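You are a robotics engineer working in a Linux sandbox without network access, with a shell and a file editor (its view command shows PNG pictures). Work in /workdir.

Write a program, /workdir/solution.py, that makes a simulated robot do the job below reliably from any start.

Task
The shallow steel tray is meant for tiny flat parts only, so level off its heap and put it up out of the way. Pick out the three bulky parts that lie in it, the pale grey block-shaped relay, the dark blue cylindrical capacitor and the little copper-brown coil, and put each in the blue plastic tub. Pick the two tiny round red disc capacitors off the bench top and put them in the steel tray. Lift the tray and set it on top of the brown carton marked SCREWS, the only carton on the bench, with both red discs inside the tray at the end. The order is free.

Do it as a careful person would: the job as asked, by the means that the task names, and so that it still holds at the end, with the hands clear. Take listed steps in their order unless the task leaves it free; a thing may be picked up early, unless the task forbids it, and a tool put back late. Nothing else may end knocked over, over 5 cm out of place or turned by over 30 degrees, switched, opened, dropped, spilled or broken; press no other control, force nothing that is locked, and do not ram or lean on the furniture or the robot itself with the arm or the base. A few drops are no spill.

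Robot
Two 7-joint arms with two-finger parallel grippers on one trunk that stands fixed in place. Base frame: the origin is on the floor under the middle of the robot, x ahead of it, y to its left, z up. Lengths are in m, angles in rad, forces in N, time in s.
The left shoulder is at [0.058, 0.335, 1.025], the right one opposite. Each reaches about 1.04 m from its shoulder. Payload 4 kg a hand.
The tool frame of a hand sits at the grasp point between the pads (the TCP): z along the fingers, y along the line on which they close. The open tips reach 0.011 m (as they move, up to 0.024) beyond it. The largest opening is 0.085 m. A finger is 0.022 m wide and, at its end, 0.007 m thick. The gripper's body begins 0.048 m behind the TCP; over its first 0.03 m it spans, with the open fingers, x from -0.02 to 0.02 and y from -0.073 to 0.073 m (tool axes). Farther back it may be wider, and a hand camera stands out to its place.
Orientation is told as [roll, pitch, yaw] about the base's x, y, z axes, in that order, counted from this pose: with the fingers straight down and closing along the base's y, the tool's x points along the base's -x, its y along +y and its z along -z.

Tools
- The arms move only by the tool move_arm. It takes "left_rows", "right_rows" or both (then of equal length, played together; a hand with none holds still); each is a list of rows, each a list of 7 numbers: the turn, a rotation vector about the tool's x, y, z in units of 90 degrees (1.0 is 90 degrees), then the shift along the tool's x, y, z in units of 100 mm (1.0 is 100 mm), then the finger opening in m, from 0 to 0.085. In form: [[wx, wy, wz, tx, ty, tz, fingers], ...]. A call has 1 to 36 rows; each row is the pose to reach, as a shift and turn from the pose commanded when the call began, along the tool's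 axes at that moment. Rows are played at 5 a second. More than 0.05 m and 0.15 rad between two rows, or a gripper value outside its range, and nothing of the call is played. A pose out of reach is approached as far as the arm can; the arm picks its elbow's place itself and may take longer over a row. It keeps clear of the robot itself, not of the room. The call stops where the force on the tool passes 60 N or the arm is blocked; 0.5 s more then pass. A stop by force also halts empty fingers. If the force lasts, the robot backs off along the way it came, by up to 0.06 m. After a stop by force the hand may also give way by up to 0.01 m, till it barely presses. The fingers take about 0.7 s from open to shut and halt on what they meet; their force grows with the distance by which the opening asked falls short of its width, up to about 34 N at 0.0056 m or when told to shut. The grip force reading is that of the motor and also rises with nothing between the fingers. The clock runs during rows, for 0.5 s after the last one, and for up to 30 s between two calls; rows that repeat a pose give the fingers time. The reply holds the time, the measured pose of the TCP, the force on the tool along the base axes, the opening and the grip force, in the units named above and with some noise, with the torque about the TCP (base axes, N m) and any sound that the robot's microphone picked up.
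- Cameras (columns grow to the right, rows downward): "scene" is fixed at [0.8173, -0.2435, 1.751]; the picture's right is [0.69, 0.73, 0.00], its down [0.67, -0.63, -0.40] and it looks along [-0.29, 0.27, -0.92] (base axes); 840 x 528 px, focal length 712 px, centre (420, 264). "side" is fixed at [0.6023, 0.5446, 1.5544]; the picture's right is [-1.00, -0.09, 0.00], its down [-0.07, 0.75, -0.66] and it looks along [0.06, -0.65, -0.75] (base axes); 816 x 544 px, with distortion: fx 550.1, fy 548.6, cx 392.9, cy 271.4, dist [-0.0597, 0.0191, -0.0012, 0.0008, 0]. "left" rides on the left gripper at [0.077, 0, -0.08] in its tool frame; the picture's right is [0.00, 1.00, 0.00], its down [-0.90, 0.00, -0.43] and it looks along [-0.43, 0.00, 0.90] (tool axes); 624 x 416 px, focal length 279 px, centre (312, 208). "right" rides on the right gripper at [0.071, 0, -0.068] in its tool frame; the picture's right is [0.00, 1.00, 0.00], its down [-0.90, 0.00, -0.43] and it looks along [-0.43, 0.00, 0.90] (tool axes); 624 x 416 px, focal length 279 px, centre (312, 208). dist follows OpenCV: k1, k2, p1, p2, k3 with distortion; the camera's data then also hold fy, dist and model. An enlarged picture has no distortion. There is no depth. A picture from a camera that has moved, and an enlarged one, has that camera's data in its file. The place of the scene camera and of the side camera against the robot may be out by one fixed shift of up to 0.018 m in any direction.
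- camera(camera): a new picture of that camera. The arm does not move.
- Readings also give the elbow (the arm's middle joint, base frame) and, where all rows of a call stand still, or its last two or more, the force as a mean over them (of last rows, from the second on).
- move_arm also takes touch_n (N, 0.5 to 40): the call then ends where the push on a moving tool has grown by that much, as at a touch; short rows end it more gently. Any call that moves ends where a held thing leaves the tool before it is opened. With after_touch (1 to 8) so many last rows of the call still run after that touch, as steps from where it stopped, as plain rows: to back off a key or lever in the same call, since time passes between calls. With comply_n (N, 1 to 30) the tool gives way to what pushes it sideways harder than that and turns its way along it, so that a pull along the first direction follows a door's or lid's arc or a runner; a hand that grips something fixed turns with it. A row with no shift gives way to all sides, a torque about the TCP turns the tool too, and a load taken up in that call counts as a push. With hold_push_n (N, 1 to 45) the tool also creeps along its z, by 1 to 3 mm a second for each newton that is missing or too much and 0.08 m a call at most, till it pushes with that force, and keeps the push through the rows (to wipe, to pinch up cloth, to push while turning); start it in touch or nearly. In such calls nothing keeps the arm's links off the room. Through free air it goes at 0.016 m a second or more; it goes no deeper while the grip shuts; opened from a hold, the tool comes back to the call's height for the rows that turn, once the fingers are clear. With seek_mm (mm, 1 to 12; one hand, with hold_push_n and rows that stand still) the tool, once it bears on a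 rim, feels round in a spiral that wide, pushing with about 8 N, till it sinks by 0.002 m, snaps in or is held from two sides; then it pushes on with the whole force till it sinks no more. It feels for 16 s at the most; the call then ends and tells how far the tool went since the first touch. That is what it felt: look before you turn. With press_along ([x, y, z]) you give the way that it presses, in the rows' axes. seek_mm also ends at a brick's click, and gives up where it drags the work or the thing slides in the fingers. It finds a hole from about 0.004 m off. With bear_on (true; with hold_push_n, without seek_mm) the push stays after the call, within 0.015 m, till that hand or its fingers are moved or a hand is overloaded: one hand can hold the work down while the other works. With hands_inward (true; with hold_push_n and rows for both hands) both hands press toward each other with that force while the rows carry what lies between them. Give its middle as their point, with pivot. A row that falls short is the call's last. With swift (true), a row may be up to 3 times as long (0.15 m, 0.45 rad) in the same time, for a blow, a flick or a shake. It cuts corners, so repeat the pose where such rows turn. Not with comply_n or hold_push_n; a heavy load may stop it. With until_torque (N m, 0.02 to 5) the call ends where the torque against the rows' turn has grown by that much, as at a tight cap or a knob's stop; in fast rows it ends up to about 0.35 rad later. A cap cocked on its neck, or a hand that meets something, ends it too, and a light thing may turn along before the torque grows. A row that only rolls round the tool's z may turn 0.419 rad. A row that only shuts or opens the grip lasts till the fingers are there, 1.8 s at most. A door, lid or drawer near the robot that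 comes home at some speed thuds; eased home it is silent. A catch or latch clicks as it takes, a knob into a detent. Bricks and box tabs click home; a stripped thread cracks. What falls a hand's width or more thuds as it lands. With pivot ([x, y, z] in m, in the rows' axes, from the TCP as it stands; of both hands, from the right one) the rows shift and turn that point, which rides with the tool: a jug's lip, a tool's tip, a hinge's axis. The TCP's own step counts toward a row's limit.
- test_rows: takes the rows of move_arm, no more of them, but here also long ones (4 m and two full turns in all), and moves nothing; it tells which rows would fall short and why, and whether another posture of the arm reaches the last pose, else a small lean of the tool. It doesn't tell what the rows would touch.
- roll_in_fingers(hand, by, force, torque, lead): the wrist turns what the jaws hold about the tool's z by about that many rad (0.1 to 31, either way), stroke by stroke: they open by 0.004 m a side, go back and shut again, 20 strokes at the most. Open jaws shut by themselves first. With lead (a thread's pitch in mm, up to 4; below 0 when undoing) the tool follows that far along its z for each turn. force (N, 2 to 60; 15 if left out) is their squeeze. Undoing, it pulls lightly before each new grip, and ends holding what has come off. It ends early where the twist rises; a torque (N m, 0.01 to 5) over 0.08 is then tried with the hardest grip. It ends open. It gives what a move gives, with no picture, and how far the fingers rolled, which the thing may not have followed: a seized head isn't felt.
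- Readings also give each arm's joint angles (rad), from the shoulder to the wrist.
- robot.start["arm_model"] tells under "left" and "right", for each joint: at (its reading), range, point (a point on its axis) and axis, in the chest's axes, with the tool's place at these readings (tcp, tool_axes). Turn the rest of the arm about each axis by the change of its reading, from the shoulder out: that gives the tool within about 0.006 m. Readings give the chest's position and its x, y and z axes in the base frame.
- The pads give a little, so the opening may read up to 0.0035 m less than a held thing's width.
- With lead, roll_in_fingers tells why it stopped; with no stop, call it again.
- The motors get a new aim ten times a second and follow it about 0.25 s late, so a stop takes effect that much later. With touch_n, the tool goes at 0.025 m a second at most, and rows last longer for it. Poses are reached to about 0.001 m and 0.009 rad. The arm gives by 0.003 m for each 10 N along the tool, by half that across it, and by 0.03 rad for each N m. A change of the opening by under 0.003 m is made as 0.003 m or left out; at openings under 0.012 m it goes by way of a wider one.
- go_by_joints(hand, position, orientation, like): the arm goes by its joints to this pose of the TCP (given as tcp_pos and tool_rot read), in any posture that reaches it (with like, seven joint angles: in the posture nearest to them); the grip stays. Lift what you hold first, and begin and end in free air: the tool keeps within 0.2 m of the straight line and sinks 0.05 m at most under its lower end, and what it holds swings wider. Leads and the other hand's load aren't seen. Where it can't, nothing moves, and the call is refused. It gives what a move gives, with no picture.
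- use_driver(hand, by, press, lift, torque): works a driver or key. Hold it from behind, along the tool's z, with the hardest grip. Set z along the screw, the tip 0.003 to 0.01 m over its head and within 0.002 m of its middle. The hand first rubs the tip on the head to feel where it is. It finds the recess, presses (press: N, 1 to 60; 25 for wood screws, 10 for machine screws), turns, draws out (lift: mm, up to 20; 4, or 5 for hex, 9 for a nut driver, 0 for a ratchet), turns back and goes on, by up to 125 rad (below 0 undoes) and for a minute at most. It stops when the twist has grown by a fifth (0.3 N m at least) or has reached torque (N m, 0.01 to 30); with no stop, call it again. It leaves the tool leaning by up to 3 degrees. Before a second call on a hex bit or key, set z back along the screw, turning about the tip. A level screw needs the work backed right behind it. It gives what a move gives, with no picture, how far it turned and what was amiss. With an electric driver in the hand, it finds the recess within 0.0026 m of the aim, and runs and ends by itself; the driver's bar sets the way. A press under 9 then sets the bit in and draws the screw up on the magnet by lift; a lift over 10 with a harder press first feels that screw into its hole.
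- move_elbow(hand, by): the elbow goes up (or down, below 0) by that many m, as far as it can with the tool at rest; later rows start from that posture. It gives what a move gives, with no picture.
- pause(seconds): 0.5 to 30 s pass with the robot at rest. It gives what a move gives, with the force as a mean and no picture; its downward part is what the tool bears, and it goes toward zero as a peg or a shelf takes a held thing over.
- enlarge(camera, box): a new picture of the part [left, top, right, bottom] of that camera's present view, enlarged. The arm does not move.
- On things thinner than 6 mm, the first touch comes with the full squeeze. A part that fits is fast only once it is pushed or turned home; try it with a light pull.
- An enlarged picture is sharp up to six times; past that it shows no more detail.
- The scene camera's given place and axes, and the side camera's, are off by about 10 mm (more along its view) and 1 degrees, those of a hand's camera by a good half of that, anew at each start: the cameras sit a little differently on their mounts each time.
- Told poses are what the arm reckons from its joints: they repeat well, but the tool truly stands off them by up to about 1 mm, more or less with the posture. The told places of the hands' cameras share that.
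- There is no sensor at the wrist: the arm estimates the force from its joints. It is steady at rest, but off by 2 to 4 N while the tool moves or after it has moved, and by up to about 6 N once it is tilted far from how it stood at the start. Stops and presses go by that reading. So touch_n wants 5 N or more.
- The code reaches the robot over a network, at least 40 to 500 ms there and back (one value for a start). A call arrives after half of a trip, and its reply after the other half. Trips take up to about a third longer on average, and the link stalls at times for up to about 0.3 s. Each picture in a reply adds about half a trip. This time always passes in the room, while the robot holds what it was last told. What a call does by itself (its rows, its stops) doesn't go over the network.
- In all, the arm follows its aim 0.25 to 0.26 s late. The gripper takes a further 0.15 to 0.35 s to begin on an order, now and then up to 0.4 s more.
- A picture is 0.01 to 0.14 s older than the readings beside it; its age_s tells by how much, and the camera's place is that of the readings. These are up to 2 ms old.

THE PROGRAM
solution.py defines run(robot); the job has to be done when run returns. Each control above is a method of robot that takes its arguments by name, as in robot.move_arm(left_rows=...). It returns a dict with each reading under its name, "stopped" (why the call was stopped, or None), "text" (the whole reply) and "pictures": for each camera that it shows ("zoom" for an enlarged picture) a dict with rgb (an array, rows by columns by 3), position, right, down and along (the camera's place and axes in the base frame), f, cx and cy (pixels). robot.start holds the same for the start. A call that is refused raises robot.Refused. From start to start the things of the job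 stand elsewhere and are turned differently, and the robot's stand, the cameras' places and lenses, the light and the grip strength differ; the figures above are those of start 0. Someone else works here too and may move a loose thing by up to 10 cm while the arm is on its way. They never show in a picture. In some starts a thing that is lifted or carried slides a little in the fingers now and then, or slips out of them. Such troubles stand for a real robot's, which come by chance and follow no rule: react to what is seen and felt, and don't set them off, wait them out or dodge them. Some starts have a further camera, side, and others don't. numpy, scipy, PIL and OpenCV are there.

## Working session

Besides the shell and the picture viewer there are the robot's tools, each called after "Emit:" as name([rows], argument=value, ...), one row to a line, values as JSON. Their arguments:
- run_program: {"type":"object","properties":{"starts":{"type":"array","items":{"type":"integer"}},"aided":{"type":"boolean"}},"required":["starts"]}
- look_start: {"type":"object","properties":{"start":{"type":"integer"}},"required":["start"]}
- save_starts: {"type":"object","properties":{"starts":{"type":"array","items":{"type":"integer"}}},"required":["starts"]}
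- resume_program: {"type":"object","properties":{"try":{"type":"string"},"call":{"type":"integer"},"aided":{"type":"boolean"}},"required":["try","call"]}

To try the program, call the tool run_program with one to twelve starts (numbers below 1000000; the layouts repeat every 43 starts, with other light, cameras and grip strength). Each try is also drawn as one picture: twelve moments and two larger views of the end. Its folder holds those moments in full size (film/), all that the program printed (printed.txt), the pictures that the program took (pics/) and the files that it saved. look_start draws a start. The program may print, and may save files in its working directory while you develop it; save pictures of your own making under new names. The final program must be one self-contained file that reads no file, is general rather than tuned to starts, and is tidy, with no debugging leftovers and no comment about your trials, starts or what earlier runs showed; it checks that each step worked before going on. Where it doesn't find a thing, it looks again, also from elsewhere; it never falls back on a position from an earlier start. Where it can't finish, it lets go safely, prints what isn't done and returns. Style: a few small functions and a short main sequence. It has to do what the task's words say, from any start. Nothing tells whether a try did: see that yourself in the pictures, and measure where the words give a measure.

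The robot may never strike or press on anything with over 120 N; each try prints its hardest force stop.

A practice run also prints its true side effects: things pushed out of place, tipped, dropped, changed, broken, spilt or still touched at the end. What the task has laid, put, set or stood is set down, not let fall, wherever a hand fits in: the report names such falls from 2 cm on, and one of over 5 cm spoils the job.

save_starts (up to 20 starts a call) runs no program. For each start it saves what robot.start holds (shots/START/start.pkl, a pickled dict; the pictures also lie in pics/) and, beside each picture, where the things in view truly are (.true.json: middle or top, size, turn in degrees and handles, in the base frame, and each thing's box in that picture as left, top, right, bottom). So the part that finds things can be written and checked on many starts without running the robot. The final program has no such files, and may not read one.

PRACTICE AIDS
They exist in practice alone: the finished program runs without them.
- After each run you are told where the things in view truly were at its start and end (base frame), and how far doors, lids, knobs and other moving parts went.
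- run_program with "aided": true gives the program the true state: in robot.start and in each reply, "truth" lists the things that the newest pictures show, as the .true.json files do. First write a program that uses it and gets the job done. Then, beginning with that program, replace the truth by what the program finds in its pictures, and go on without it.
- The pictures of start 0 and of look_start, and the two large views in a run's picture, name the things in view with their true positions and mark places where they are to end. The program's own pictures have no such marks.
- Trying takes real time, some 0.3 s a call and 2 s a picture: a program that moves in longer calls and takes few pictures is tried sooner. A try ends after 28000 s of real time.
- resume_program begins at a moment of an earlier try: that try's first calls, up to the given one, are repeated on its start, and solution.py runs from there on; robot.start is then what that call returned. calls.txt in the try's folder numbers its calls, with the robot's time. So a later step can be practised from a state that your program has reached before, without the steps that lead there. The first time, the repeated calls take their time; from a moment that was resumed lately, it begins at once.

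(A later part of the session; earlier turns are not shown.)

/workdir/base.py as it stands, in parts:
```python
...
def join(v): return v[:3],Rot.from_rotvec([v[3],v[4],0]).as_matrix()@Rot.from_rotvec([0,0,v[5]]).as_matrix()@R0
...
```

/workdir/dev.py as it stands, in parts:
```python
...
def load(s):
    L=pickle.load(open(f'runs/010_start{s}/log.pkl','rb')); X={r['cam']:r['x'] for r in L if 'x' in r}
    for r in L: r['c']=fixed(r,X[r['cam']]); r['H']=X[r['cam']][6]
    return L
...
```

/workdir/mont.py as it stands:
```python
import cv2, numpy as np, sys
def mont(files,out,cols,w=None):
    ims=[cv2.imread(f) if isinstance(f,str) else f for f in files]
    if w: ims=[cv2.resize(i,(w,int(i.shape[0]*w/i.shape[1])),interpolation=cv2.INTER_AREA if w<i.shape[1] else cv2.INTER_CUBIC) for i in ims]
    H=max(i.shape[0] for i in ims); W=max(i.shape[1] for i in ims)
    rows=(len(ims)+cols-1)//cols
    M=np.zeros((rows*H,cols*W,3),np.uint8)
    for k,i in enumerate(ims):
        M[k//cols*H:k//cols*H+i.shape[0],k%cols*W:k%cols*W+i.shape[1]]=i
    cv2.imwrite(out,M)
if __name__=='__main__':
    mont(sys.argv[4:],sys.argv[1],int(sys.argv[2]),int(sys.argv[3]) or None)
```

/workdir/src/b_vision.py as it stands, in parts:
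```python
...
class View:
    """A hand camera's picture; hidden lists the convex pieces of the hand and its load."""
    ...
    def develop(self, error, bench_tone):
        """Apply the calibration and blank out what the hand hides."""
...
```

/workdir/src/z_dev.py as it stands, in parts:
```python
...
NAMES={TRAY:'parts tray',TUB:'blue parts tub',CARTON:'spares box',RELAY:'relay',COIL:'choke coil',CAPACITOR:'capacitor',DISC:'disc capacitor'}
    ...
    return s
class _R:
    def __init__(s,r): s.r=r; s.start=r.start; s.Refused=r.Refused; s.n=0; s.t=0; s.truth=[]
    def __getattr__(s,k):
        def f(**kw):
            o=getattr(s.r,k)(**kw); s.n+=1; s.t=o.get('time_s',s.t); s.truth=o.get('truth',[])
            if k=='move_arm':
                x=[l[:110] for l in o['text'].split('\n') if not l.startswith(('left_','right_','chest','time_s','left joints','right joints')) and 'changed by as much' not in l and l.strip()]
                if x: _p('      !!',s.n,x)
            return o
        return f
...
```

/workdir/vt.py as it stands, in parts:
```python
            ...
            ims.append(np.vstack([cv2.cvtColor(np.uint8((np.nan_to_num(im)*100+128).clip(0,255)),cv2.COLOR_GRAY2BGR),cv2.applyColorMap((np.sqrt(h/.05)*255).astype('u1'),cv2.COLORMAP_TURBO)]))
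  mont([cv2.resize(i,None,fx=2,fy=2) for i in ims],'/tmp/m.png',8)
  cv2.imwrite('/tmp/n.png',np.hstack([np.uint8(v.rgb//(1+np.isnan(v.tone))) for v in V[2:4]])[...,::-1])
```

```bash
cd /workdir && cut -c1-150 runs/012_start0/dev.txt | head -230; tail -1 runs/012_start0/dev.txt
```

```text
[13 25s] survey  cpu 0.1
[13 25s] calibrate ([0.7, 1.6, -26.8, 4.8, -3.3, -9.0], 3927, np.float64(0.7604)) cpu 1.4
    v0+6 r0.42    carton 1.23 @(0.594 -0.305 0.760 7) err(0.5 -0.5 0)
    v6+3 r0.13    carton 1.37 @(0.594 -0.305 0.760 7) err(0.5 -0.5 0)
    v0+6 r0.42    tub 0.82 @(0.601 -0.125 0.760 0) err(1.0 0.0 0)
    v9+3 r0.13    tub 1.37 @(0.600 -0.126 0.760 0) err(0.0 -0.5 0)
    v0+6 r0.42    tray 1.07 @(0.681 -0.011 0.760 175) err(1.0 -1.0 0)
    v12+3 r0.13    tray 1.24 @(0.680 -0.010 0.760 175) err(0.5 -0.5 0)
    v15+3 r0.10    relay 1.29 @(0.720 -0.010 0.764 89) err(0.0 -0.5 -1)
    v15+3 r0.11    tray 1.28 @(0.680 -0.010 0.760 175) err(0.5 -0.5 0)
    v15+3 r0.07    relay 1.29 @(0.720 -0.010 0.764 89) err(0.0 -0.5 -1)
    v15+3 r0.07    coil 1.21 @(0.680 -0.012 0.764 -1) err(-0.1 -0.3 -1)
    v15+3 r0.07    capacitor 1.36 @(0.643 -0.010 0.764 89) err(0.8 -0.5 -1)
    v15+3 r0.07    disc 0.72 @(0.680 -0.013 0.764 -180) err(7.2 -275.2 87)
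    v15+3 r0.07    disc 0.63 @(0.736 -0.054 0.764 -180) err(63.7 -315.7 87)
[37 58s] plan_pick relay cost 0.32 (0.719 -0.010 0.789) h-1 l5 r-0 w0.0280 spot (0, 0) cpu 0.0
    v18+1 r0.02    relay 1.03 @(0.721 -0.010 0.764 91) err(0.5 -0.5 1)
[41 64s] confirm [0.5 0.  0. ] cpu 0.0
[43 69s] touch_down -1.4 mm F[-0.3, -1.1, 1.1] cpu 0.0
[45 72s] set_fingers 0.0000 -> 0.0280 f33 cpu 0.0
[46 74s] pick HELD 0.0280 cpu 1.0
[46 74s] plan_put cost 0.14 (0.621 -0.126 0.792) h60 l5 r-7 cpu 0.7
    v19+1 r0.02    tub 0.98 @(0.600 -0.119 0.760 0) err(0.0 6.0 0)
[48 80s] confirm MOVED cpu 0.3
    v20+3 r0.13    tub 1.23 @(0.600 -0.125 0.760 0) err(0.0 0.0 0)
    v20+3 r0.07 no relay 0.38 @(0.658 -0.147 0.765 57) err(84.0 12.5 -54)
    v20+3 r0.07 no coil 0.44 @(0.659 -0.149 0.765 105) err(-21.3 -137.4 -75)
    v20+3 r0.07 no capacitor 0.49 @(0.658 -0.150 0.765 131) err(14.6 -140.3 41)
[54 89s] plan_put cost 0.14 (0.621 -0.126 0.792) h60 l5 r-7 cpu 0.6
    v23+1 r0.02    tub 0.98 @(0.600 -0.119 0.760 0) err(0.0 6.0 0)
[56 94s] confirm MOVED cpu 0.3
    v24+3 r0.13    tub 1.22 @(0.600 -0.126 0.760 0) err(-0.5 -0.5 0)
    v24+3 r0.07 no relay 0.42 @(0.652 -0.148 0.765 -4) err(77.5 11.5 65)
    v24+3 r0.07 no coil 0.45 @(0.655 -0.149 0.765 89) err(-24.9 -136.7 89)
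    v24+3 r0.07 no capacitor 0.49 @(0.657 -0.151 0.765 134) err(13.7 -140.8 44)
[62 103s] plan_put cost 0.14 (0.620 -0.126 0.792) h60 l5 r-7 cpu 0.7
    v27+1 r0.02    tub 0.99 @(0.600 -0.119 0.760 0) err(0.0 6.0 0)
[64 109s] confirm MOVED cpu 0.3
    v28+3 r0.13    tub 1.24 @(0.600 -0.125 0.760 0) err(0.0 0.0 0)
    v28+3 r0.07 no relay 0.41 @(0.652 -0.150 0.765 165) err(78.5 10.0 53)
    v28+3 r0.07 no coil 0.44 @(0.658 -0.149 0.765 105) err(-21.9 -137.4 -75)
    v28+3 r0.07 no capacitor 0.49 @(0.660 -0.153 0.765 128) err(16.9 -142.6 38)
[70 118s] plan_put cost 0.14 (0.621 -0.126 0.792) h60 l5 r-7 cpu 0.7
    v31+1 r0.02    tub 0.98 @(0.600 -0.119 0.760 0) err(0.0 6.0 0)
[72 123s] confirm MOVED cpu 0.3
    v32+3 r0.13    tub 1.23 @(0.600 -0.125 0.760 0) err(0.0 0.0 0)
    v32+3 r0.07 no relay 0.41 @(0.652 -0.149 0.765 165) err(77.5 9.5 54)
    v32+3 r0.07 no coil 0.44 @(0.656 -0.149 0.765 91) err(-24.1 -136.8 -89)
    v32+3 r0.07 no capacitor 0.49 @(0.658 -0.151 0.765 131) err(14.6 -140.7 41)
[81 143s] touch_down 0.2 mm F[-1.3, -0.9, 1.0] cpu 0.0
[82 145s] set_fingers 0.0350 -> 0.0348 f0 cpu 0.0
    v35+3 r0.13    tub 1.37 @(0.600 -0.125 0.760 0) err(0.0 0.0 0)
    v35+3 r0.07 no relay 0.43 @(0.652 -0.148 0.765 -1) err(-69.5 -138.0 90)
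    v35+3 r0.07 no coil 0.44 @(0.659 -0.153 0.765 44) err(-21.3 -141.4 44)
    v35+3 r0.07 no capacitor 0.49 @(0.659 -0.153 0.765 128) err(16.5 -142.6 38)
[91 155s] count relay in tub: 0 cpu 0.8
    v38+3 r0.10    relay 1.23 @(0.721 -0.010 0.764 89) err(-0.5 -0.3 -0)
    v38+3 r0.11    tray 1.29 @(0.681 -0.011 0.760 175) err(-0.0 -1.0 0)
    v38+3 r0.07    relay 1.23 @(0.721 -0.010 0.764 89) err(-0.5 -0.5 -0)
    v38+3 r0.07    coil 1.19 @(0.680 -0.013 0.764 -1) err(0.4 -0.8 -1)
    v38+3 r0.07    capacitor 1.30 @(0.643 -0.011 0.764 89) err(0.3 -1.0 -1)
    v38+3 r0.07    disc 0.71 @(0.679 -0.013 0.764 -180) err(6.5 -275.5 87)
    v38+3 r0.07    disc 0.64 @(0.736 -0.054 0.764 -180) err(63.0 -315.7 87)
[97 162s] plan_pick relay cost 0.38 (0.720 -0.013 0.791) h-1 l-0 r10 w0.0280 spot (0, 0) cpu 0.0
    v41+1 r0.02    relay 0.76 @(0.722 -0.010 0.764 89) err(0.5 -0.3 -0)
[101 168s] confirm [1. 0. 0.] cpu 0.0
[103 174s] touch_down -1.0 mm F[0.5, -1.4, 0.6] cpu 0.0
[105 177s] set_fingers 0.0000 -> 0.0292 f34 cpu 0.0
[106 179s] pick HELD 0.0288 cpu 1.1
[106 179s] plan_put cost 0.11 (0.579 -0.126 0.796) h60 l-0 r10 cpu 0.7
    v42+1 r0.02    tub 1.08 @(0.600 -0.122 0.760 0) err(0.0 2.5 0)
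[108 185s] confirm [0.  2.5 0. ] cpu 0.3
[110 190s] touch_down 0.4 mm F[-0.3, -1.2, 2.4] cpu 0.0
[111 192s] set_fingers 0.0350 -> 0.0352 f0 cpu 0.0
    v43+3 r0.13    tub 1.33 @(0.600 -0.126 0.760 0) err(0.0 -0.5 0)
    v43+3 r0.07    relay 1.23 @(0.576 -0.123 0.765 149) err(0.0 -0.5 -1)
    v43+3 r0.07 no coil 0.45 @(0.658 -0.149 0.765 102) err(-23.3 -137.3 -78)
    v43+3 r0.07    capacitor 0.54 @(0.574 -0.128 0.765 146) err(-69.4 -118.2 56)
[120 202s] count relay in tub: 1 cpu 0.7
[120 202s] deliver relay True ======== cpu 11.7
    v46+3 r0.10    coil 1.20 @(0.680 -0.013 0.764 -1) err(-0.8 -0.6 -1)
    v46+3 r0.11    tray 1.30 @(0.681 -0.010 0.760 175) err(-0.0 -0.5 0)
    v46+3 r0.07 no relay 0.34 @(0.641 -0.011 0.764 89) err(65.5 112.0 -61)
    v46+3 r0.07    coil 1.20 @(0.680 -0.013 0.764 -1) err(-0.6 -0.6 -1)
    v46+3 r0.07    capacitor 1.33 @(0.643 -0.011 0.764 89) err(0.3 -0.9 -1)
    v46+3 r0.07    disc 0.72 @(0.680 -0.013 0.764 -180) err(7.2 -275.2 87)
    v46+3 r0.07    disc 0.64 @(0.737 -0.054 0.764 -180) err(64.2 -315.7 87)
[126 209s] plan_pick coil cost 0.00 (0.680 -0.013 0.788) h-1 l-0 r-0 w0.0115 spot (0, 0) cpu 0.0
    v49+1 r0.02    coil 1.15 @(0.679 -0.012 0.764 -1) err(-2.0 -0.3 -1)
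[130 215s] confirm [-1.2  0.3  0. ] cpu 0.0
[132 220s] touch_down -0.7 mm F[0.5, -1.3, 2.1] cpu 0.0
[134 223s] set_fingers 0.0000 -> 0.0120 f33 cpu 0.0
[135 225s] pick HELD 0.0120 cpu 1.2
[135 225s] plan_put cost 0.03 (0.632 -0.125 0.790) h40 l-0 r-0 cpu 0.7
    v50+1 r0.02    tub 0.65 @(0.609 -0.113 0.760 167) err(9.0 12.0 -13)
[137 230s] confirm MOVED cpu 0.3
    v51+3 r0.13    tub 1.22 @(0.600 -0.126 0.760 0) err(0.0 -0.5 0)
    v51+3 r0.07    relay 1.17 @(0.576 -0.123 0.765 149) err(0.0 -0.5 -1)
    v51+3 r0.07 no coil 0.45 @(0.658 -0.149 0.765 105) err(82.5 11.1 84)
    v51+3 r0.07 no capacitor 0.49 @(0.657 -0.151 0.765 134) err(13.8 -140.8 44)
[143 239s] plan_put cost 0.03 (0.632 -0.125 0.790) h40 l-0 r-0 cpu 0.6
    v54+1 r0.02    tub 0.65 @(0.609 -0.113 0.760 167) err(9.0 12.0 -13)
[145 244s] confirm MOVED cpu 0.3
    v55+3 r0.13    tub 1.22 @(0.600 -0.126 0.760 0) err(0.0 -0.5 0)
    v55+3 r0.07    relay 1.26 @(0.576 -0.123 0.765 151) err(0.0 -0.5 1)
    v55+3 r0.07 no coil 0.46 @(0.655 -0.149 0.765 89) err(79.0 10.5 67)
    v55+3 r0.07 no capacitor 0.49 @(0.657 -0.150 0.765 131) err(14.2 -140.4 41)
[151 252s] plan_put cost 0.03 (0.632 -0.125 0.790) h40 l-0 r-0 cpu 0.6
    v58+1 r0.02    tub 0.65 @(0.608 -0.114 0.760 167) err(8.5 11.5 -13)
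[153 257s] confirm MOVED cpu 0.3
    v59+3 r0.13    tub 1.21 @(0.600 -0.126 0.760 0) err(-0.5 -0.5 0)
    v59+3 r0.07    relay 1.21 @(0.576 -0.123 0.765 151) err(0.0 -0.5 1)
    v59+3 r0.07 no coil 0.45 @(0.658 -0.149 0.765 105) err(82.9 10.2 83)
    v59+3 r0.07 no capacitor 0.48 @(0.657 -0.151 0.765 131) err(14.1 -140.8 41)
[159 266s] plan_put cost 0.03 (0.632 -0.125 0.790) h40 l-0 r-0 cpu 0.7
    v62+1 r0.02    tub 0.66 @(0.609 -0.113 0.760 167) err(8.5 12.0 -13)
[161 270s] confirm MOVED cpu 0.3
    v63+3 r0.13    tub 1.22 @(0.600 -0.126 0.760 0) err(0.0 -0.5 0)
    v63+3 r0.07    relay 1.21 @(0.576 -0.123 0.765 151) err(0.0 -0.5 1)
    v63+3 r0.07 no coil 0.44 @(0.660 -0.151 0.765 127) err(83.6 9.0 -74)
    v63+3 r0.07 no capacitor 0.49 @(0.657 -0.151 0.765 134) err(14.2 -140.8 44)
[170 289s] touch_down 0.1 mm F[-0.9, -0.2, 1.8] cpu 0.0
[171 291s] set_fingers 0.0185 -> 0.0184 f0 cpu 0.0
    v66+3 r0.13    tub 1.32 @(0.600 -0.126 0.760 0) err(0.0 -0.5 0)
    v66+3 r0.07    relay 1.17 @(0.576 -0.123 0.765 151) err(0.0 -0.5 1)
    v66+3 r0.07 no coil 0.44 @(0.657 -0.149 0.765 102) err(-22.6 -137.2 -76)
    v66+3 r0.07    capacitor 0.54 @(0.574 -0.128 0.765 143) err(-69.4 -118.2 53)
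[180 301s] count coil in tub: 0 cpu 0.7
    v69+3 r0.10    coil 1.21 @(0.680 -0.012 0.764 -1) err(-0.2 -0.6 1)
    v69+3 r0.11    tray 1.28 @(0.681 -0.011 0.760 175) err(-0.0 -1.0 0)
    v69+3 r0.07 no relay 0.33 @(0.641 -0.011 0.764 89) err(65.5 112.0 -61)
    v69+3 r0.07    coil 1.21 @(0.680 -0.013 0.764 -1) err(-0.2 -0.7 1)
    v69+3 r0.07    capacitor 1.32 @(0.643 -0.011 0.764 89) err(0.3 -0.6 -1)
    v69+3 r0.07    disc 0.71 @(0.679 -0.013 0.764 -180) err(6.7 -275.0 87)
    v69+3 r0.07    disc 0.63 @(0.737 -0.054 0.764 -180) err(64.5 -315.7 87)
[186 308s] plan_pick coil cost 0.00 (0.680 -0.012 0.788) h-1 l-0 r-0 w0.0115 spot (0, 0) cpu 0.0
    v72+1 r0.02    coil 1.16 @(0.678 -0.012 0.764 -1) err(-2.4 -0.3 1)
[190 314s] confirm [-2.1  0.3  0. ] cpu 0.0
[192 319s] touch_down -0.7 mm F[0.0, -1.1, 2.4] cpu 0.0
[194 323s] set_fingers 0.0000 -> 0.0120 f33 cpu 0.0
[195 324s] pick HELD 0.0120 cpu 1.1
[195 324s] plan_put cost 0.03 (0.632 -0.125 0.791) h40 l-0 r-0 cpu 0.7
    v73+1 r0.02    tub 0.65 @(0.608 -0.114 0.760 167) err(8.5 11.5 -13)
[197 330s] confirm MOVED cpu 0.3
    v74+3 r0.13    tub 1.23 @(0.600 -0.126 0.760 0) err(0.0 -0.5 0)
    v74+3 r0.07    relay 1.23 @(0.576 -0.123 0.765 149) err(0.0 -0.5 -1)
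    v74+3 r0.07 no coil 0.44 @(0.657 -0.151 0.765 49) err(79.9 8.0 28)
    v74+3 r0.07 no capacitor 0.48 @(0.657 -0.151 0.765 134) err(14.2 -140.8 44)
[203 338s] plan_put cost 0.03 (0.632 -0.125 0.791) h40 l-0 r-0 cpu 0.6
    v77+1 r0.02    tub 0.65 @(0.608 -0.114 0.760 167) err(8.5 11.5 -13)
[205 342s] confirm MOVED cpu 0.3
    v78+3 r0.13    tub 1.22 @(0.600 -0.126 0.760 0) err(-0.5 -0.5 0)
    v78+3 r0.07    relay 1.23 @(0.576 -0.123 0.765 151) err(0.0 -0.5 1)
    v78+3 r0.07 no coil 0.46 @(0.655 -0.149 0.765 89) err(79.2 10.4 68)
    v78+3 r0.07 no capacitor 0.48 @(0.659 -0.153 0.765 128) err(16.4 -142.7 38)
[211 351s] plan_put cost 0.03 (0.632 -0.125 0.791) h40 l-0 r-0 cpu 0.6
    v81+1 r0.02    tub 0.64 @(0.609 -0.114 0.760 167) err(8.5 11.5 -13)
[213 356s] confirm MOVED cpu 0.3
    v82+3 r0.13    tub 1.22 @(0.600 -0.126 0.760 0) err(0.0 -0.5 0)
    v82+3 r0.07    relay 1.25 @(0.576 -0.123 0.765 149) err(0.0 -0.5 -1)
    v82+3 r0.07 no coil 0.46 @(0.656 -0.149 0.765 91) err(80.3 10.4 70)
    v82+3 r0.07    capacitor 0.50 @(0.657 -0.151 0.765 134) err(13.8 -140.8 44)
[219 364s] plan_put cost 0.06 (0.633 -0.126 0.791) h-30 l-0 r-0 cpu 0.7
    v85+1 r0.02    tub 0.71 @(0.608 -0.127 0.760 0) err(7.5 -1.5 0)
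[221 370s] confirm MOVED cpu 0.3
    v86+3 r0.13    tub 1.22 @(0.600 -0.126 0.760 0) err(0.0 -0.5 0)
    v86+3 r0.07    relay 1.19 @(0.576 -0.123 0.765 149) err(0.0 -0.5 -1)
    v86+3 r0.07 no coil 0.45 @(0.656 -0.149 0.765 89) err(79.7 10.7 68)
    v86+3 r0.07 no capacitor 0.48 @(0.657 -0.150 0.765 131) err(14.2 -140.4 41)
[230 390s] touch_down -0.1 mm F[-0.7, -1.4, 2.5] cpu 0.0
[231 392s] set_fingers 0.0185 -> 0.0184 f0 cpu 0.0
    v89+3 r0.13    tub 1.33 @(0.600 -0.126 0.760 0) err(0.0 -0.5 0)
    v89+3 r0.07    relay 1.23 @(0.576 -0.123 0.765 149) err(0.0 -0.5 -1)
    v89+3 r0.07 no coil 0.45 @(0.656 -0.149 0.765 89) err(-24.4 -138.1 90)
    v89+3 r0.07 no capacitor 0.49 @(0.657 -0.151 0.765 134) err(14.2 -140.8 44)
[240 404s] count coil in tub: 0 cpu 0.7
    v92+3 r0.10    coil 1.21 @(0.679 -0.012 0.764 -1) err(-0.8 -0.9 -0)
    v92+3 r0.11    tray 1.29 @(0.681 -0.010 0.760 175) err(-0.0 -0.5 0)
    v92+3 r0.07 no relay 0.35 @(0.636 0.017 0.764 86) err(60.5 140.0 -64)
    v92+3 r0.07    coil 1.21 @(0.679 -0.012 0.764 -1) err(-0.5 -0.8 -0)
    v92+3 r0.07    capacitor 1.32 @(0.643 -0.011 0.764 91) err(0.3 -0.9 1)
    v92+3 r0.07    disc 0.69 @(0.679 -0.012 0.764 -180) err(6.5 -274.5 87)
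    v92+3 r0.07    disc 0.61 @(0.737 -0.054 0.764 -180) err(64.5 -315.7 87)
[246 410s] plan_pick coil cost 0.00 (0.679 -0.012 0.788) h-1 l-0 r-0 w0.0115 spot (0, 0) cpu 0.0
    v95+1 r0.02    coil 1.15 @(0.678 -0.012 0.764 -1) err(-2.3 -0.6 -0)
[250 416s] confirm [-1.5  0.3  0. ] cpu 0.0
[252 422s] touch_down -0.8 mm F[-0.6, -1.7, 3.5] cpu 0.0
[254 425s] set_fingers 0.0000 -> 0.0120 f34 cpu 0.0
[255 427s] pick HELD 0.0120 cpu 1.2
[255 427s] plan_put cost 0.03 (0.632 -0.126 0.790) h40 l-0 r-0 cpu 0.6
    v96+1 r0.02    tub 0.69 @(0.606 -0.122 0.760 0) err(6.5 2.5 0)
[257 432s] confirm MOVED cpu 0.3
    v97+3 r0.13    tub 1.22 @(0.600 -0.126 0.760 0) err(0.0 -0.5 0)
    v97+3 r0.07    relay 1.27 @(0.576 -0.123 0.765 149) err(0.0 -0.5 -1)
    v97+3 r0.07 no coil 0.45 @(0.656 -0.149 0.765 89) err(79.3 9.1 68)
    v97+3 r0.07 no capacitor 0.49 @(0.657 -0.151 0.765 131) err(13.8 -140.8 41)
[263 440s] plan_put cost 0.03 (0.632 -0.126 0.790) h40 l-0 r-0 cpu 0.6
    v100+1 r0.02    tub 0.65 @(0.608 -0.114 0.760 167) err(8.5 11.5 -13)
[265 445s] confirm MOVED cpu 0.3
    v101+3 r0.13    tub 1.22 @(0.600 -0.126 0.760 0) err(0.0 -0.5 0)
    v101+3 r0.07    relay 1.21 @(0.576 -0.123 0.765 151) err(0.0 -0.5 1)
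    v101+3 r0.07 no coil 0.46 @(0.656 -0.149 0.765 89) err(79.7 10.4 68)
    v101+3 r0.07 no capacitor 0.49 @(0.659 -0.153 0.765 128) err(16.5 -143.1 38)
[271 453s] plan_put cost 0.03 (0.632 -0.126 0.790) h40 l-0 r-0 cpu 0.6
    v104+1 r0.02    tub 0.65 @(0.608 -0.114 0.760 167) err(8.5 11.5 -13)
[273 458s] confirm MOVED cpu 0.3
    v105+3 r0.13    tub 1.22 @(0.600 -0.126 0.760 0) err(0.0 -0.5 0)
    v105+3 r0.07    relay 1.24 @(0.576 -0.123 0.765 149) err(0.0 -0.5 -1)
    v105+3 r0.07 no coil 0.45 @(0.657 -0.151 0.765 49) err(79.9 8.0 28)
    v105+3 r0.07 no capacitor 0.49 @(0.657 -0.151 0.765 134) err(13.8 -140.8 44)
[279 466s] plan_put cost 0.03 (0.632 -0.126 0.790) h40 l-0 r-0 cpu 0.6
    v108+1 r0.02    tub 0.65 @(0.608 -0.114 0.760 167) err(8.5 11.5 -13)
[281 471s] confirm MOVED cpu 0.3
    v109+3 r0.13    tub 1.22 @(0.600 -0.126 0.760 0) err(0.0 -0.5 0)
    v109+3 r0.07    relay 1.20 @(0.576 -0.123 0.765 151) err(0.0 -0.5 1)
    v109+3 r0.07 no coil 0.44 @(0.658 -0.149 0.765 102) err(81.8 10.2 80)
    v109+3 r0.07 no capacitor 0.48 @(0.659 -0.153 0.765 128) err(16.5 -142.7 38)
[290 489s] touch_down -0.1 mm F[-0.3, -1.0, 2.8] cpu 0.0
[291 491s] set_fingers 0.0185 -> 0.0184 f0 cpu 0.0
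    v112+3 r0.13    tub 1.33 @(0.600 -0.126 0.760 0) err(0.0 -0.5 0)
    v112+3 r0.07    relay 1.30 @(0.576 -0.123 0.765 149) err(0.0 -0.5 -1)
    v112+3 r0.07 no coil 0.44 @(0.657 -0.153 0.765 44) err(-22.6 -142.4 46)
    v112+3 r0.07 no capacitor 0.50 @(0.656 -0.151 0.765 136) err(13.4 -141.2 46)
[300 502s] count coil in tub: 0 cpu 0.6
    v115+3 r0.10    coil 1.21 @(0.680 -0.012 0.764 -1) err(-0.3 -1.1 1)
    v115+3 r0.11    tray 1.29 @(0.681 -0.011 0.760 175) err(-0.0 -1.0 0)
    v115+3 r0.07 no relay 0.33 @(0.641 -0.011 0.764 91) err(65.5 112.0 -59)
    v115+3 r0.07    coil 1.21 @(0.680 -0.012 0.764 -1) err(-0.2 -1.1 1)
    v115+3 r0.07    capacitor 1.32 @(0.644 -0.011 0.764 89) err(0.7 -0.6 -1)
    v115+3 r0.07    disc 0.71 @(0.679 -0.013 0.764 -180) err(6.7 -274.7 87)
real 742 pics 172
```

```bash
cd /workdir && cut -c1-130 runs/012_start0/dev.txt | grep -v ' no ' | tail -n +200 | tail -112
```

```text
[334 552s] pick FAILED cpu 1.0
    v123+3 r0.10    coil 1.21 @(0.707 -0.033 0.764 1) err(-0.4 -1.1 -2)
    v123+3 r0.11    tray 1.28 @(0.683 -0.011 0.760 175) err(0.5 -1.0 0)
    v123+3 r0.07    coil 1.21 @(0.707 -0.033 0.764 1) err(-0.3 -1.1 -2)
    v123+3 r0.07    capacitor 1.31 @(0.645 -0.011 0.764 89) err(0.4 -1.0 -1)
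    v123+3 r0.07    disc 0.72 @(0.706 -0.034 0.764 -180) err(33.7 -296.0 87)
    v123+3 r0.07    disc 0.66 @(0.738 -0.054 0.764 -180) err(65.7 -316.0 87)
[342 560s] plan_pick coil cost 1.38 (0.700 -0.024 0.794) h-4 l30 r-20 w0.0115 spot (0, 0) cpu 0.0
    v126+1 r0.02    coil 1.24 @(0.707 -0.032 0.764 1) err(-0.1 -0.2 -2)
[346 566s] confirm [0.3 0.9 0. ] cpu 0.0
[348 571s] touch_down -1.0 mm F[-1.2, -1.4, 6.0] cpu 0.0
[350 575s] set_fingers 0.0000 -> 0.0112 f34 cpu 0.0
[351 576s] pick HELD 0.0112 cpu 1.0
[351 576s] plan_put cost 0.04 (0.621 -0.127 0.795) h60 l30 r-20 cpu 0.6
    v127+1 r0.02    tub 0.94 @(0.600 -0.126 0.760 0) err(0.5 -0.5 0)
[353 583s] confirm [0.5 0.  0. ] cpu 0.3
[355 589s] touch_down -2.9 mm F[-1.3, -1.8, 2.5] cpu 0.0
[356 591s] set_fingers 0.0185 -> 0.0184 f0 cpu 0.0
    v128+3 r0.13    tub 1.31 @(0.596 -0.123 0.760 -1) err(0.5 -0.5 0)
    v128+3 r0.07    relay 1.24 @(0.572 -0.121 0.765 149) err(0.5 -0.5 -1)
    v128+3 r0.07    coil 0.94 @(0.631 -0.121 0.765 46) err(-0.1 -0.4 -2)
[365 601s] count coil in tub: 1 cpu 0.7
[365 601s] deliver coil True ======== cpu 30.6
    v131+3 r0.10    capacitor 1.35 @(0.647 -0.011 0.764 91) err(0.1 -0.9 1)
    v131+3 r0.11    tray 1.32 @(0.685 -0.010 0.760 175) err(-0.0 -0.5 0)
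    v131+3 r0.07    coil 0.51 @(0.740 -0.052 0.764 44) err(109.0 68.9 -4)
    v131+3 r0.07    capacitor 1.35 @(0.647 -0.011 0.764 91) err(0.3 -0.9 1)
    v131+3 r0.07    disc 0.62 @(0.741 -0.053 0.764 -180) err(68.7 -315.2 87)
    v131+3 r0.07    disc 0.53 @(0.649 -0.022 0.764 -180) err(-23.8 -284.0 87)
[371 607s] plan_pick capacitor cost 1.14 (0.656 -0.020 0.795) h86 l32 r20 w0.0145 spot (0, 0) cpu 0.0
    v134+1 r0.02    capacitor 1.18 @(0.647 -0.010 0.764 89) err(0.4 -0.5 -1)
[375 614s] confirm [0.4 0.4 0. ] cpu 0.0
[377 619s] touch_down -1.4 mm F[-0.5, -3.8, 4.1] cpu 0.0
[379 622s] set_fingers 0.0000 -> 0.0144 f34 cpu 0.0
[380 624s] pick HELD 0.0144 cpu 1.0
[380 624s] plan_put cost 1.76 (0.610 -0.123 0.800) h139 l10 r20 cpu 1.1
    v135+1 r0.02    tub 0.78 @(0.597 -0.118 0.760 3) err(1.5 5.0 4)
[382 631s] confirm [1.  5.5 0. ] cpu 0.3
[384 636s] touch_down -1.0 mm F[0.9, -2.9, 2.8] cpu 0.0
[385 638s] set_fingers 0.0215 -> 0.0212 f0 cpu 0.0
    v136+3 r0.13    tub 1.29 @(0.595 -0.123 0.760 -1) err(0.0 -0.5 0)
    v136+3 r0.07    relay 1.19 @(0.570 -0.122 0.765 146) err(-0.5 -1.5 -1)
    v136+3 r0.07    coil 0.94 @(0.631 -0.122 0.765 49) err(-0.6 -0.7 1)
    v136+3 r0.07    capacitor 1.02 @(0.608 -0.130 0.765 149) err(0.4 -2.1 -1)
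[394 650s] count capacitor in tub: 1 cpu 0.7
[394 650s] deliver capacitor True ======== cpu 3.3
[407 674s] survey  cpu 0.1
[407 674s] calibrate ([-1.9, -0.5, -2.3, 0.6, 5.9, -3.6], 1154, np.float64(0.7598)) cpu 1.4
    v139+6 r0.42    disc 0.99 @(0.673 0.262 0.760 -180) err(-0.0 0.0 87)
    v145+3 r0.04    disc 1.36 @(0.673 0.262 0.760 -180) err(-0.3 0.3 87)
[413 684s] is_round True cpu 0.0
[413 684s] lead_heading disc 1.36 @(0.673 0.262 0.760 276) err(-0.3 0.3 3) cpu 0.0
[413 684s] plan_pick disc cost 0.00 (0.673 0.262 0.784) h96 l-0 r0 w0.0090 spot (0, 0) cpu 0.0
    v148+1 r0.02    disc 1.38 @(0.673 0.263 0.760 -180) err(-0.3 0.8 87)
[417 691s] confirm [0.  0.5 0. ] cpu 0.0
[419 697s] touch_down 0.2 mm F[-1.1, -0.8, 1.7] cpu 0.0
[421 700s] set_fingers 0.0060 -> 0.0092 f22 cpu 0.0
      !! 422 ['stopped in row 3 (left hand): the held thing left the tool; the commanded pose is now the measured one']
[423 702s] set_fingers 0.0160 -> 0.0160 f0 cpu 0.0
[424 704s] pick FAILED cpu 0.9
    v149+3 r0.04    disc 1.36 @(0.671 0.262 0.760 -180) err(-1.0 -0.2 83)
[432 714s] is_round True cpu 0.0
[432 714s] lead_heading disc 1.36 @(0.671 0.262 0.760 280) err(-1.0 -0.2 3) cpu 0.0
[432 714s] plan_pick disc cost 0.00 (0.671 0.262 0.784) h-80 l-0 r0 w0.0090 spot (0, 0) cpu 0.0
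    v152+1 r0.02    disc 1.35 @(0.671 0.262 0.760 -180) err(-1.0 -0.5 83)
[436 721s] confirm [ 0.  -0.2  0. ] cpu 0.0
[438 726s] touch_down 0.1 mm F[-2.3, 0.5, 3.4] cpu 0.0
[440 729s] set_fingers 0.0060 -> 0.0084 f23 cpu 0.0
      !! 441 ['stopped in row 4 (left hand): the held thing left the tool; the commanded pose is now the measured one']
[442 732s] set_fingers 0.0160 -> 0.0160 f0 cpu 0.0
[443 733s] pick FAILED cpu 0.8
    v153+3 r0.04    disc 1.36 @(0.669 0.261 0.760 -180) err(-0.4 0.0 81)
[451 743s] is_round True cpu 0.0
[451 743s] lead_heading disc 1.36 @(0.669 0.261 0.760 282) err(-0.4 0.0 3) cpu 0.0
[451 743s] plan_pick disc cost 0.16 (0.668 0.263 0.786) h102 l17 r0 w0.0090 spot (0, 0) cpu 0.0
    v156+1 r0.02    disc 1.38 @(0.669 0.261 0.760 -180) err(-0.4 0.5 81)
[455 751s] confirm [0.  0.5 0. ] cpu 0.0
[457 756s] touch_down 0.3 mm F[-0.6, -0.7, 1.7] cpu 0.0
[459 759s] set_fingers 0.0060 -> 0.0092 f22 cpu 0.0
[460 761s] pick HELD 0.0092 cpu 0.9
[460 761s] plan_put cost 0.01 (0.703 -0.012 0.791) h-25 l18 r-0 cpu 0.6
    v157+1 r0.02    tray 0.84 @(0.687 -0.010 0.760 176) err(-0.0 0.0 0)
[463 772s] confirm [2.  0.5 0. ] cpu 0.3
[465 778s] touch_down -0.7 mm F[-1.8, -0.5, 1.2] cpu 0.0
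[466 780s] set_fingers 0.0160 -> 0.0156 f0 cpu 0.0
    v158+3 r0.13    tray 1.24 @(0.688 -0.009 0.760 176) err(-0.5 0.0 0)
    v158+3 r0.07    disc 1.15 @(0.704 -0.009 0.764 -180) err(-0.8 0.3 26)
    v158+3 r0.07    disc 0.56 @(0.745 -0.051 0.764 -180) err(40.4 -41.2 26)
[475 788s] count disc in tray: 2 cpu 0.8
[475 788s] deliver disc True ======== cpu 5.5
    v161+3 r0.13    tray 1.31 @(0.689 -0.009 0.760 176) err(-0.0 -0.5 0)
[482 801s] plan_pick tray cost 0.51 (0.683 0.034 0.787) h-4 l30 r-0 w0.0030 spot (0, -0.043) cpu 0.0
    v164+1 r0.02    tray 1.07 @(0.688 -0.009 0.760 176) err(-0.5 0.0 0)
[486 806s] confirm [-0.5  0.5  0. ] cpu 0.3
[488 812s] touch_down 3.5 mm F[0.2, -1.3, 1.7] cpu 0.0
[490 815s] set_fingers 0.0000 -> 0.0028 f29 cpu 0.0
[491 817s] pick HELD 0.0028 cpu 0.7
[491 817s] plan_put cost 0.00 (0.577 -0.264 0.882) h7 l30 r-0 cpu 0.0
    v165+1 r0.02    carton 0.38 @(0.592 -0.306 0.760 7) err(-1.0 -1.0 0)
[493 822s] confirm [-1.5 -0.5  0. ] cpu 0.6
[495 828s] touch_down -0.9 mm F[-3.0, -1.9, 7.4] cpu 0.0
[496 831s] set_fingers 0.0100 -> 0.0100 f0 cpu 0.0
    v166+3 r0.13    carton 0.89 @(0.594 -0.305 0.760 7) err(0.5 -0.5 0)
    v166+3 r0.07    tray 1.37 @(0.597 -0.305 0.850 7) err(0.5 -0.5 0)
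[505 839s] count tray in carton: 1 cpu 1.5
[505 839s] deliver tray True ======== cpu 3.4
    v169+3 r0.13    tray 1.37 @(0.596 -0.306 0.850 7) err(0.2 -0.7 0)
    v169+3 r0.07    coil 0.52 @(0.659 -0.336 0.854 55) err(27.2 -214.7 7)
    v169+3 r0.07    disc 1.19 @(0.611 -0.304 0.854 -180) err(-0.2 -0.7 15)
    v169+3 r0.07    disc 0.57 @(0.660 -0.338 0.854 -180) err(48.8 -34.7 15)
[511 846s] count disc in tray: 2 cpu 0.6
real 742 pics 172
```

```bash
cd /workdir && cat > lg.py <<'E'
import pickle,time,warnings,sys,glob
warnings.simplefilter('ignore')
exec(''.join(open(f).read() for f in sorted(glob.glob('/workdir/src/[a-e]_*.py'))))
_d=open('/workdir/src/z_dev.py').read(); exec(_d[_d.index('NAMES='):_d.index('class _R')])
from mont import mont
np.set_printoptions(precision=3,suppress=True,linewidth=200)
SH={s.name:s for s in NAMES}
class Log:
    def __init__(s,run):
        s.d=pickle.load(open(glob.glob(f'/workdir/runs/{run}*/log.pkl')[0],'rb')); s.n=len(s.d['views'])
    def __getitem__(s,i):
        if not isinstance(i,int): return [s[k] for k in (range(*i.indices(s.n)) if isinstance(i,slice) else i)]
        r=s.d['views'][i]; v=View.__new__(View); v.__dict__.update(r); v.rgb=cv2.imdecode(r['png'],1); v.camera=v.told; v.id=i
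        c=s.d['cal'][v.side][0]; return v.develop(*c) if c else v
def pic(v):
    im=np.ascontiguousarray(np.uint8(v.rgb*(1-.3*np.isnan(v.tone)))[...,::-1]); cv2.putText(im,str(v.id),(5,25),0,.8,(0,255,255),2); return im
if __name__=='__main__':
    L=Log(sys.argv[1]); ids=[int(x) for x in sys.argv[2:]]; mont([pic(L[i]) for i in ids],'/tmp/m.png',3 if len(ids)<7 else 4,624 if len(ids)<7 else 470)
E
python3 lg.py 012 19 41 50 85 96 49
```

```text
(no output)
```

View /tmp/m.png

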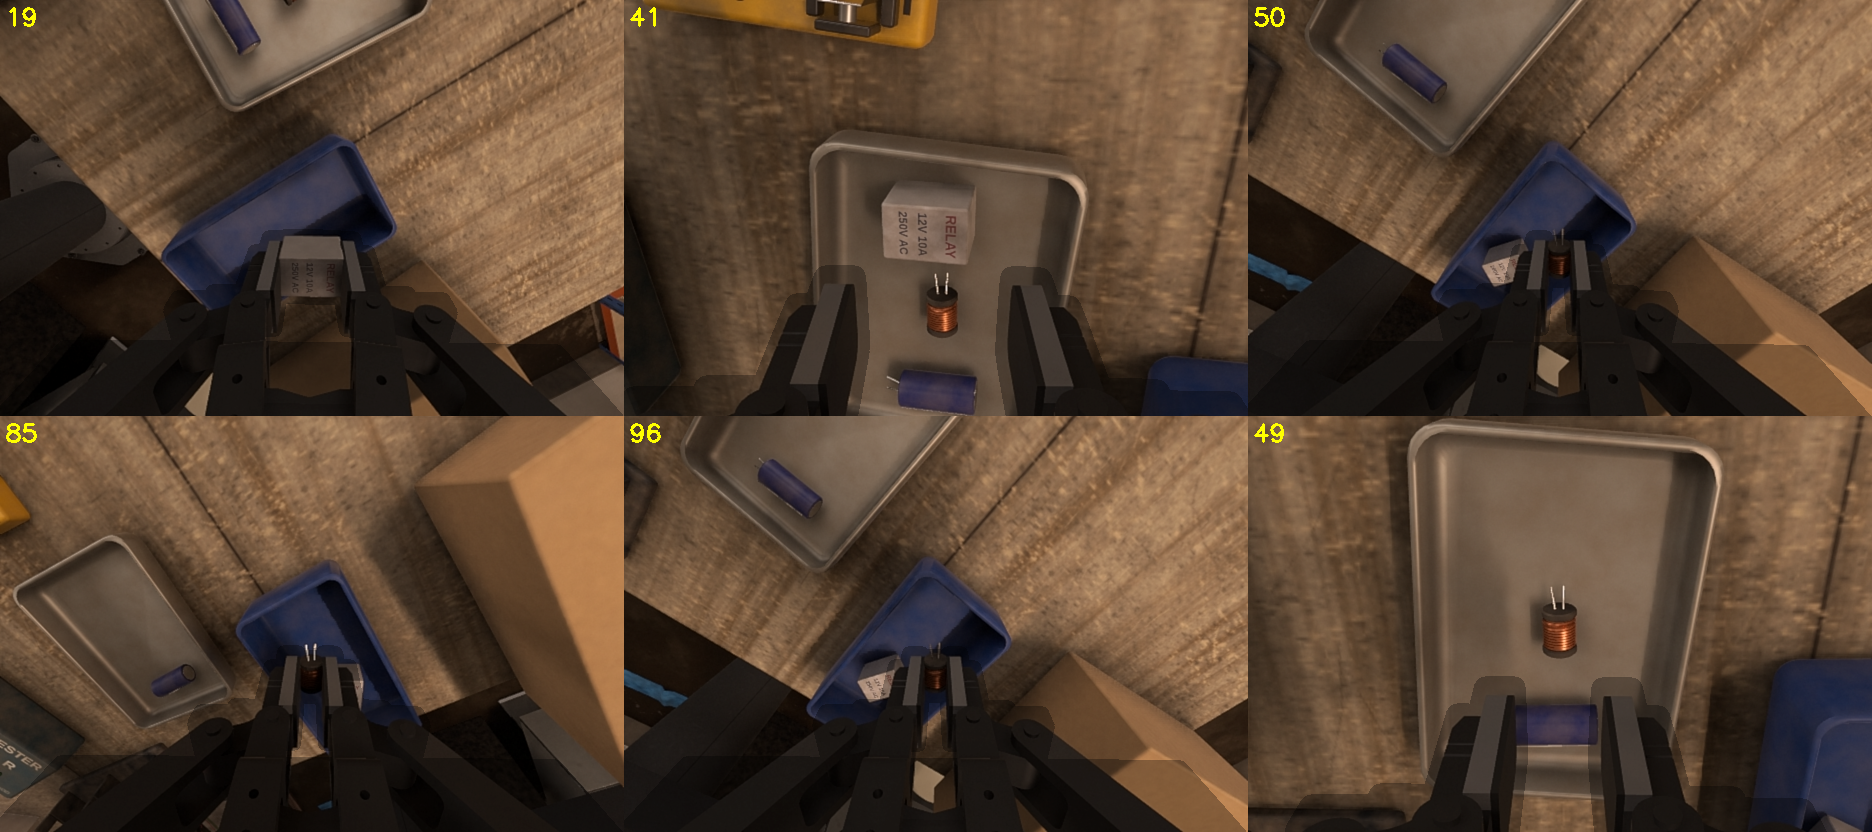

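```bash
cd /workdir && grep -n -B22 '^\[334' runs/012_start0/dev.txt | cut -c1-170 | grep -v ' no '; sed -n 305,336p runs/012_start0/calls.txt | cut -c1-200; python3 lg.py 012 118 119 122 123
```

```text
230-    v115+3 r0.07    disc 0.71 @(0.679 -0.013 0.764 -180) err(6.7 -274.7 87)
231-    v115+3 r0.07    disc 0.63 @(0.737 -0.054 0.764 -180) err(64.7 -315.7 87)
232-[306 508s] plan_pick coil cost 0.00 (0.680 -0.012 0.788) h-1 l-0 r-0 w0.0115 spot (0, 0) cpu 0.0
233-    v118+1 r0.02    coil 1.16 @(0.678 -0.012 0.764 -1) err(-2.1 -0.8 1)
234-[310 514s] confirm [-1.8  0.3  0. ] cpu 0.0
235-[312 519s] touch_down -0.8 mm F[-0.3, -2.1, 1.0] cpu 0.0
236-[314 522s] set_fingers 0.0000 -> 0.0000 f25 cpu 0.0
237-[315 524s] set_fingers 0.0215 -> 0.0220 f0 cpu 0.0
238-[316 526s] pick FAILED cpu 1.0
239-    v119+3 r0.10    coil 1.20 @(0.704 -0.029 0.764 -1) err(-0.5 -1.1 -0)
240-    v119+3 r0.11    tray 1.30 @(0.681 -0.010 0.760 175) err(0.5 -0.5 0)
242-    v119+3 r0.07    coil 1.20 @(0.705 -0.029 0.764 -1) err(-0.3 -0.9 -0)
243-    v119+3 r0.07    capacitor 1.34 @(0.644 -0.010 0.764 89) err(0.8 -0.5 -1)
244-    v119+3 r0.07    disc 0.70 @(0.706 -0.030 0.764 -180) err(33.5 -292.0 87)
245-    v119+3 r0.07    disc 0.64 @(0.738 -0.053 0.764 -180) err(65.0 -315.5 87)
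246-[324 534s] plan_pick coil cost 0.80 (0.699 -0.020 0.794) h-1 l12 r-20 w0.0115 spot (0, 0) cpu 0.0
247-    v122+1 r0.02    coil 1.18 @(0.706 -0.028 0.764 -4) err(1.0 -0.5 -3)
248-[328 540s] confirm [1.5 0.6 0. ] cpu 0.0
249-[330 545s] touch_down -0.9 mm F[-0.3, -0.2, 2.5] cpu 0.0
250-[332 548s] set_fingers 0.0000 -> 0.0000 f27 cpu 0.0
251-[333 550s] set_fingers 0.0215 -> 0.0220 f0 cpu 0.0
252:[334 552s] pick FAILED cpu 1.0
305 508.0 s move_arm
306 508.1 s enlarge
307 509.9 s move_arm
308 512.4 s move_arm
309 513.8 s move_arm
310 513.9 s enlarge
311 516.7 s move_arm
312 519.0 s move_arm
313 520.2 s move_arm
314 522.2 s move_arm
315 524.1 s move_arm
316 525.5 s move_arm
317 526.5 s move_arm
318 528.9 s move_arm
319 530.1 s move_arm
320 530.2 s enlarge
321 532.0 s move_arm
322 532.1 s enlarge
323 533.9 s move_arm
324 534.0 s enlarge
325 535.7 s move_arm
326 538.4 s move_arm
327 539.8 s move_arm
328 539.9 s enlarge
329 542.7 s move_arm
330 544.9 s move_arm
331 546.1 s move_arm
332 548.3 s move_arm
333 550.2 s move_arm
334 551.6 s move_arm
335 552.6 s move_arm
336 555.2 s move_arm
```

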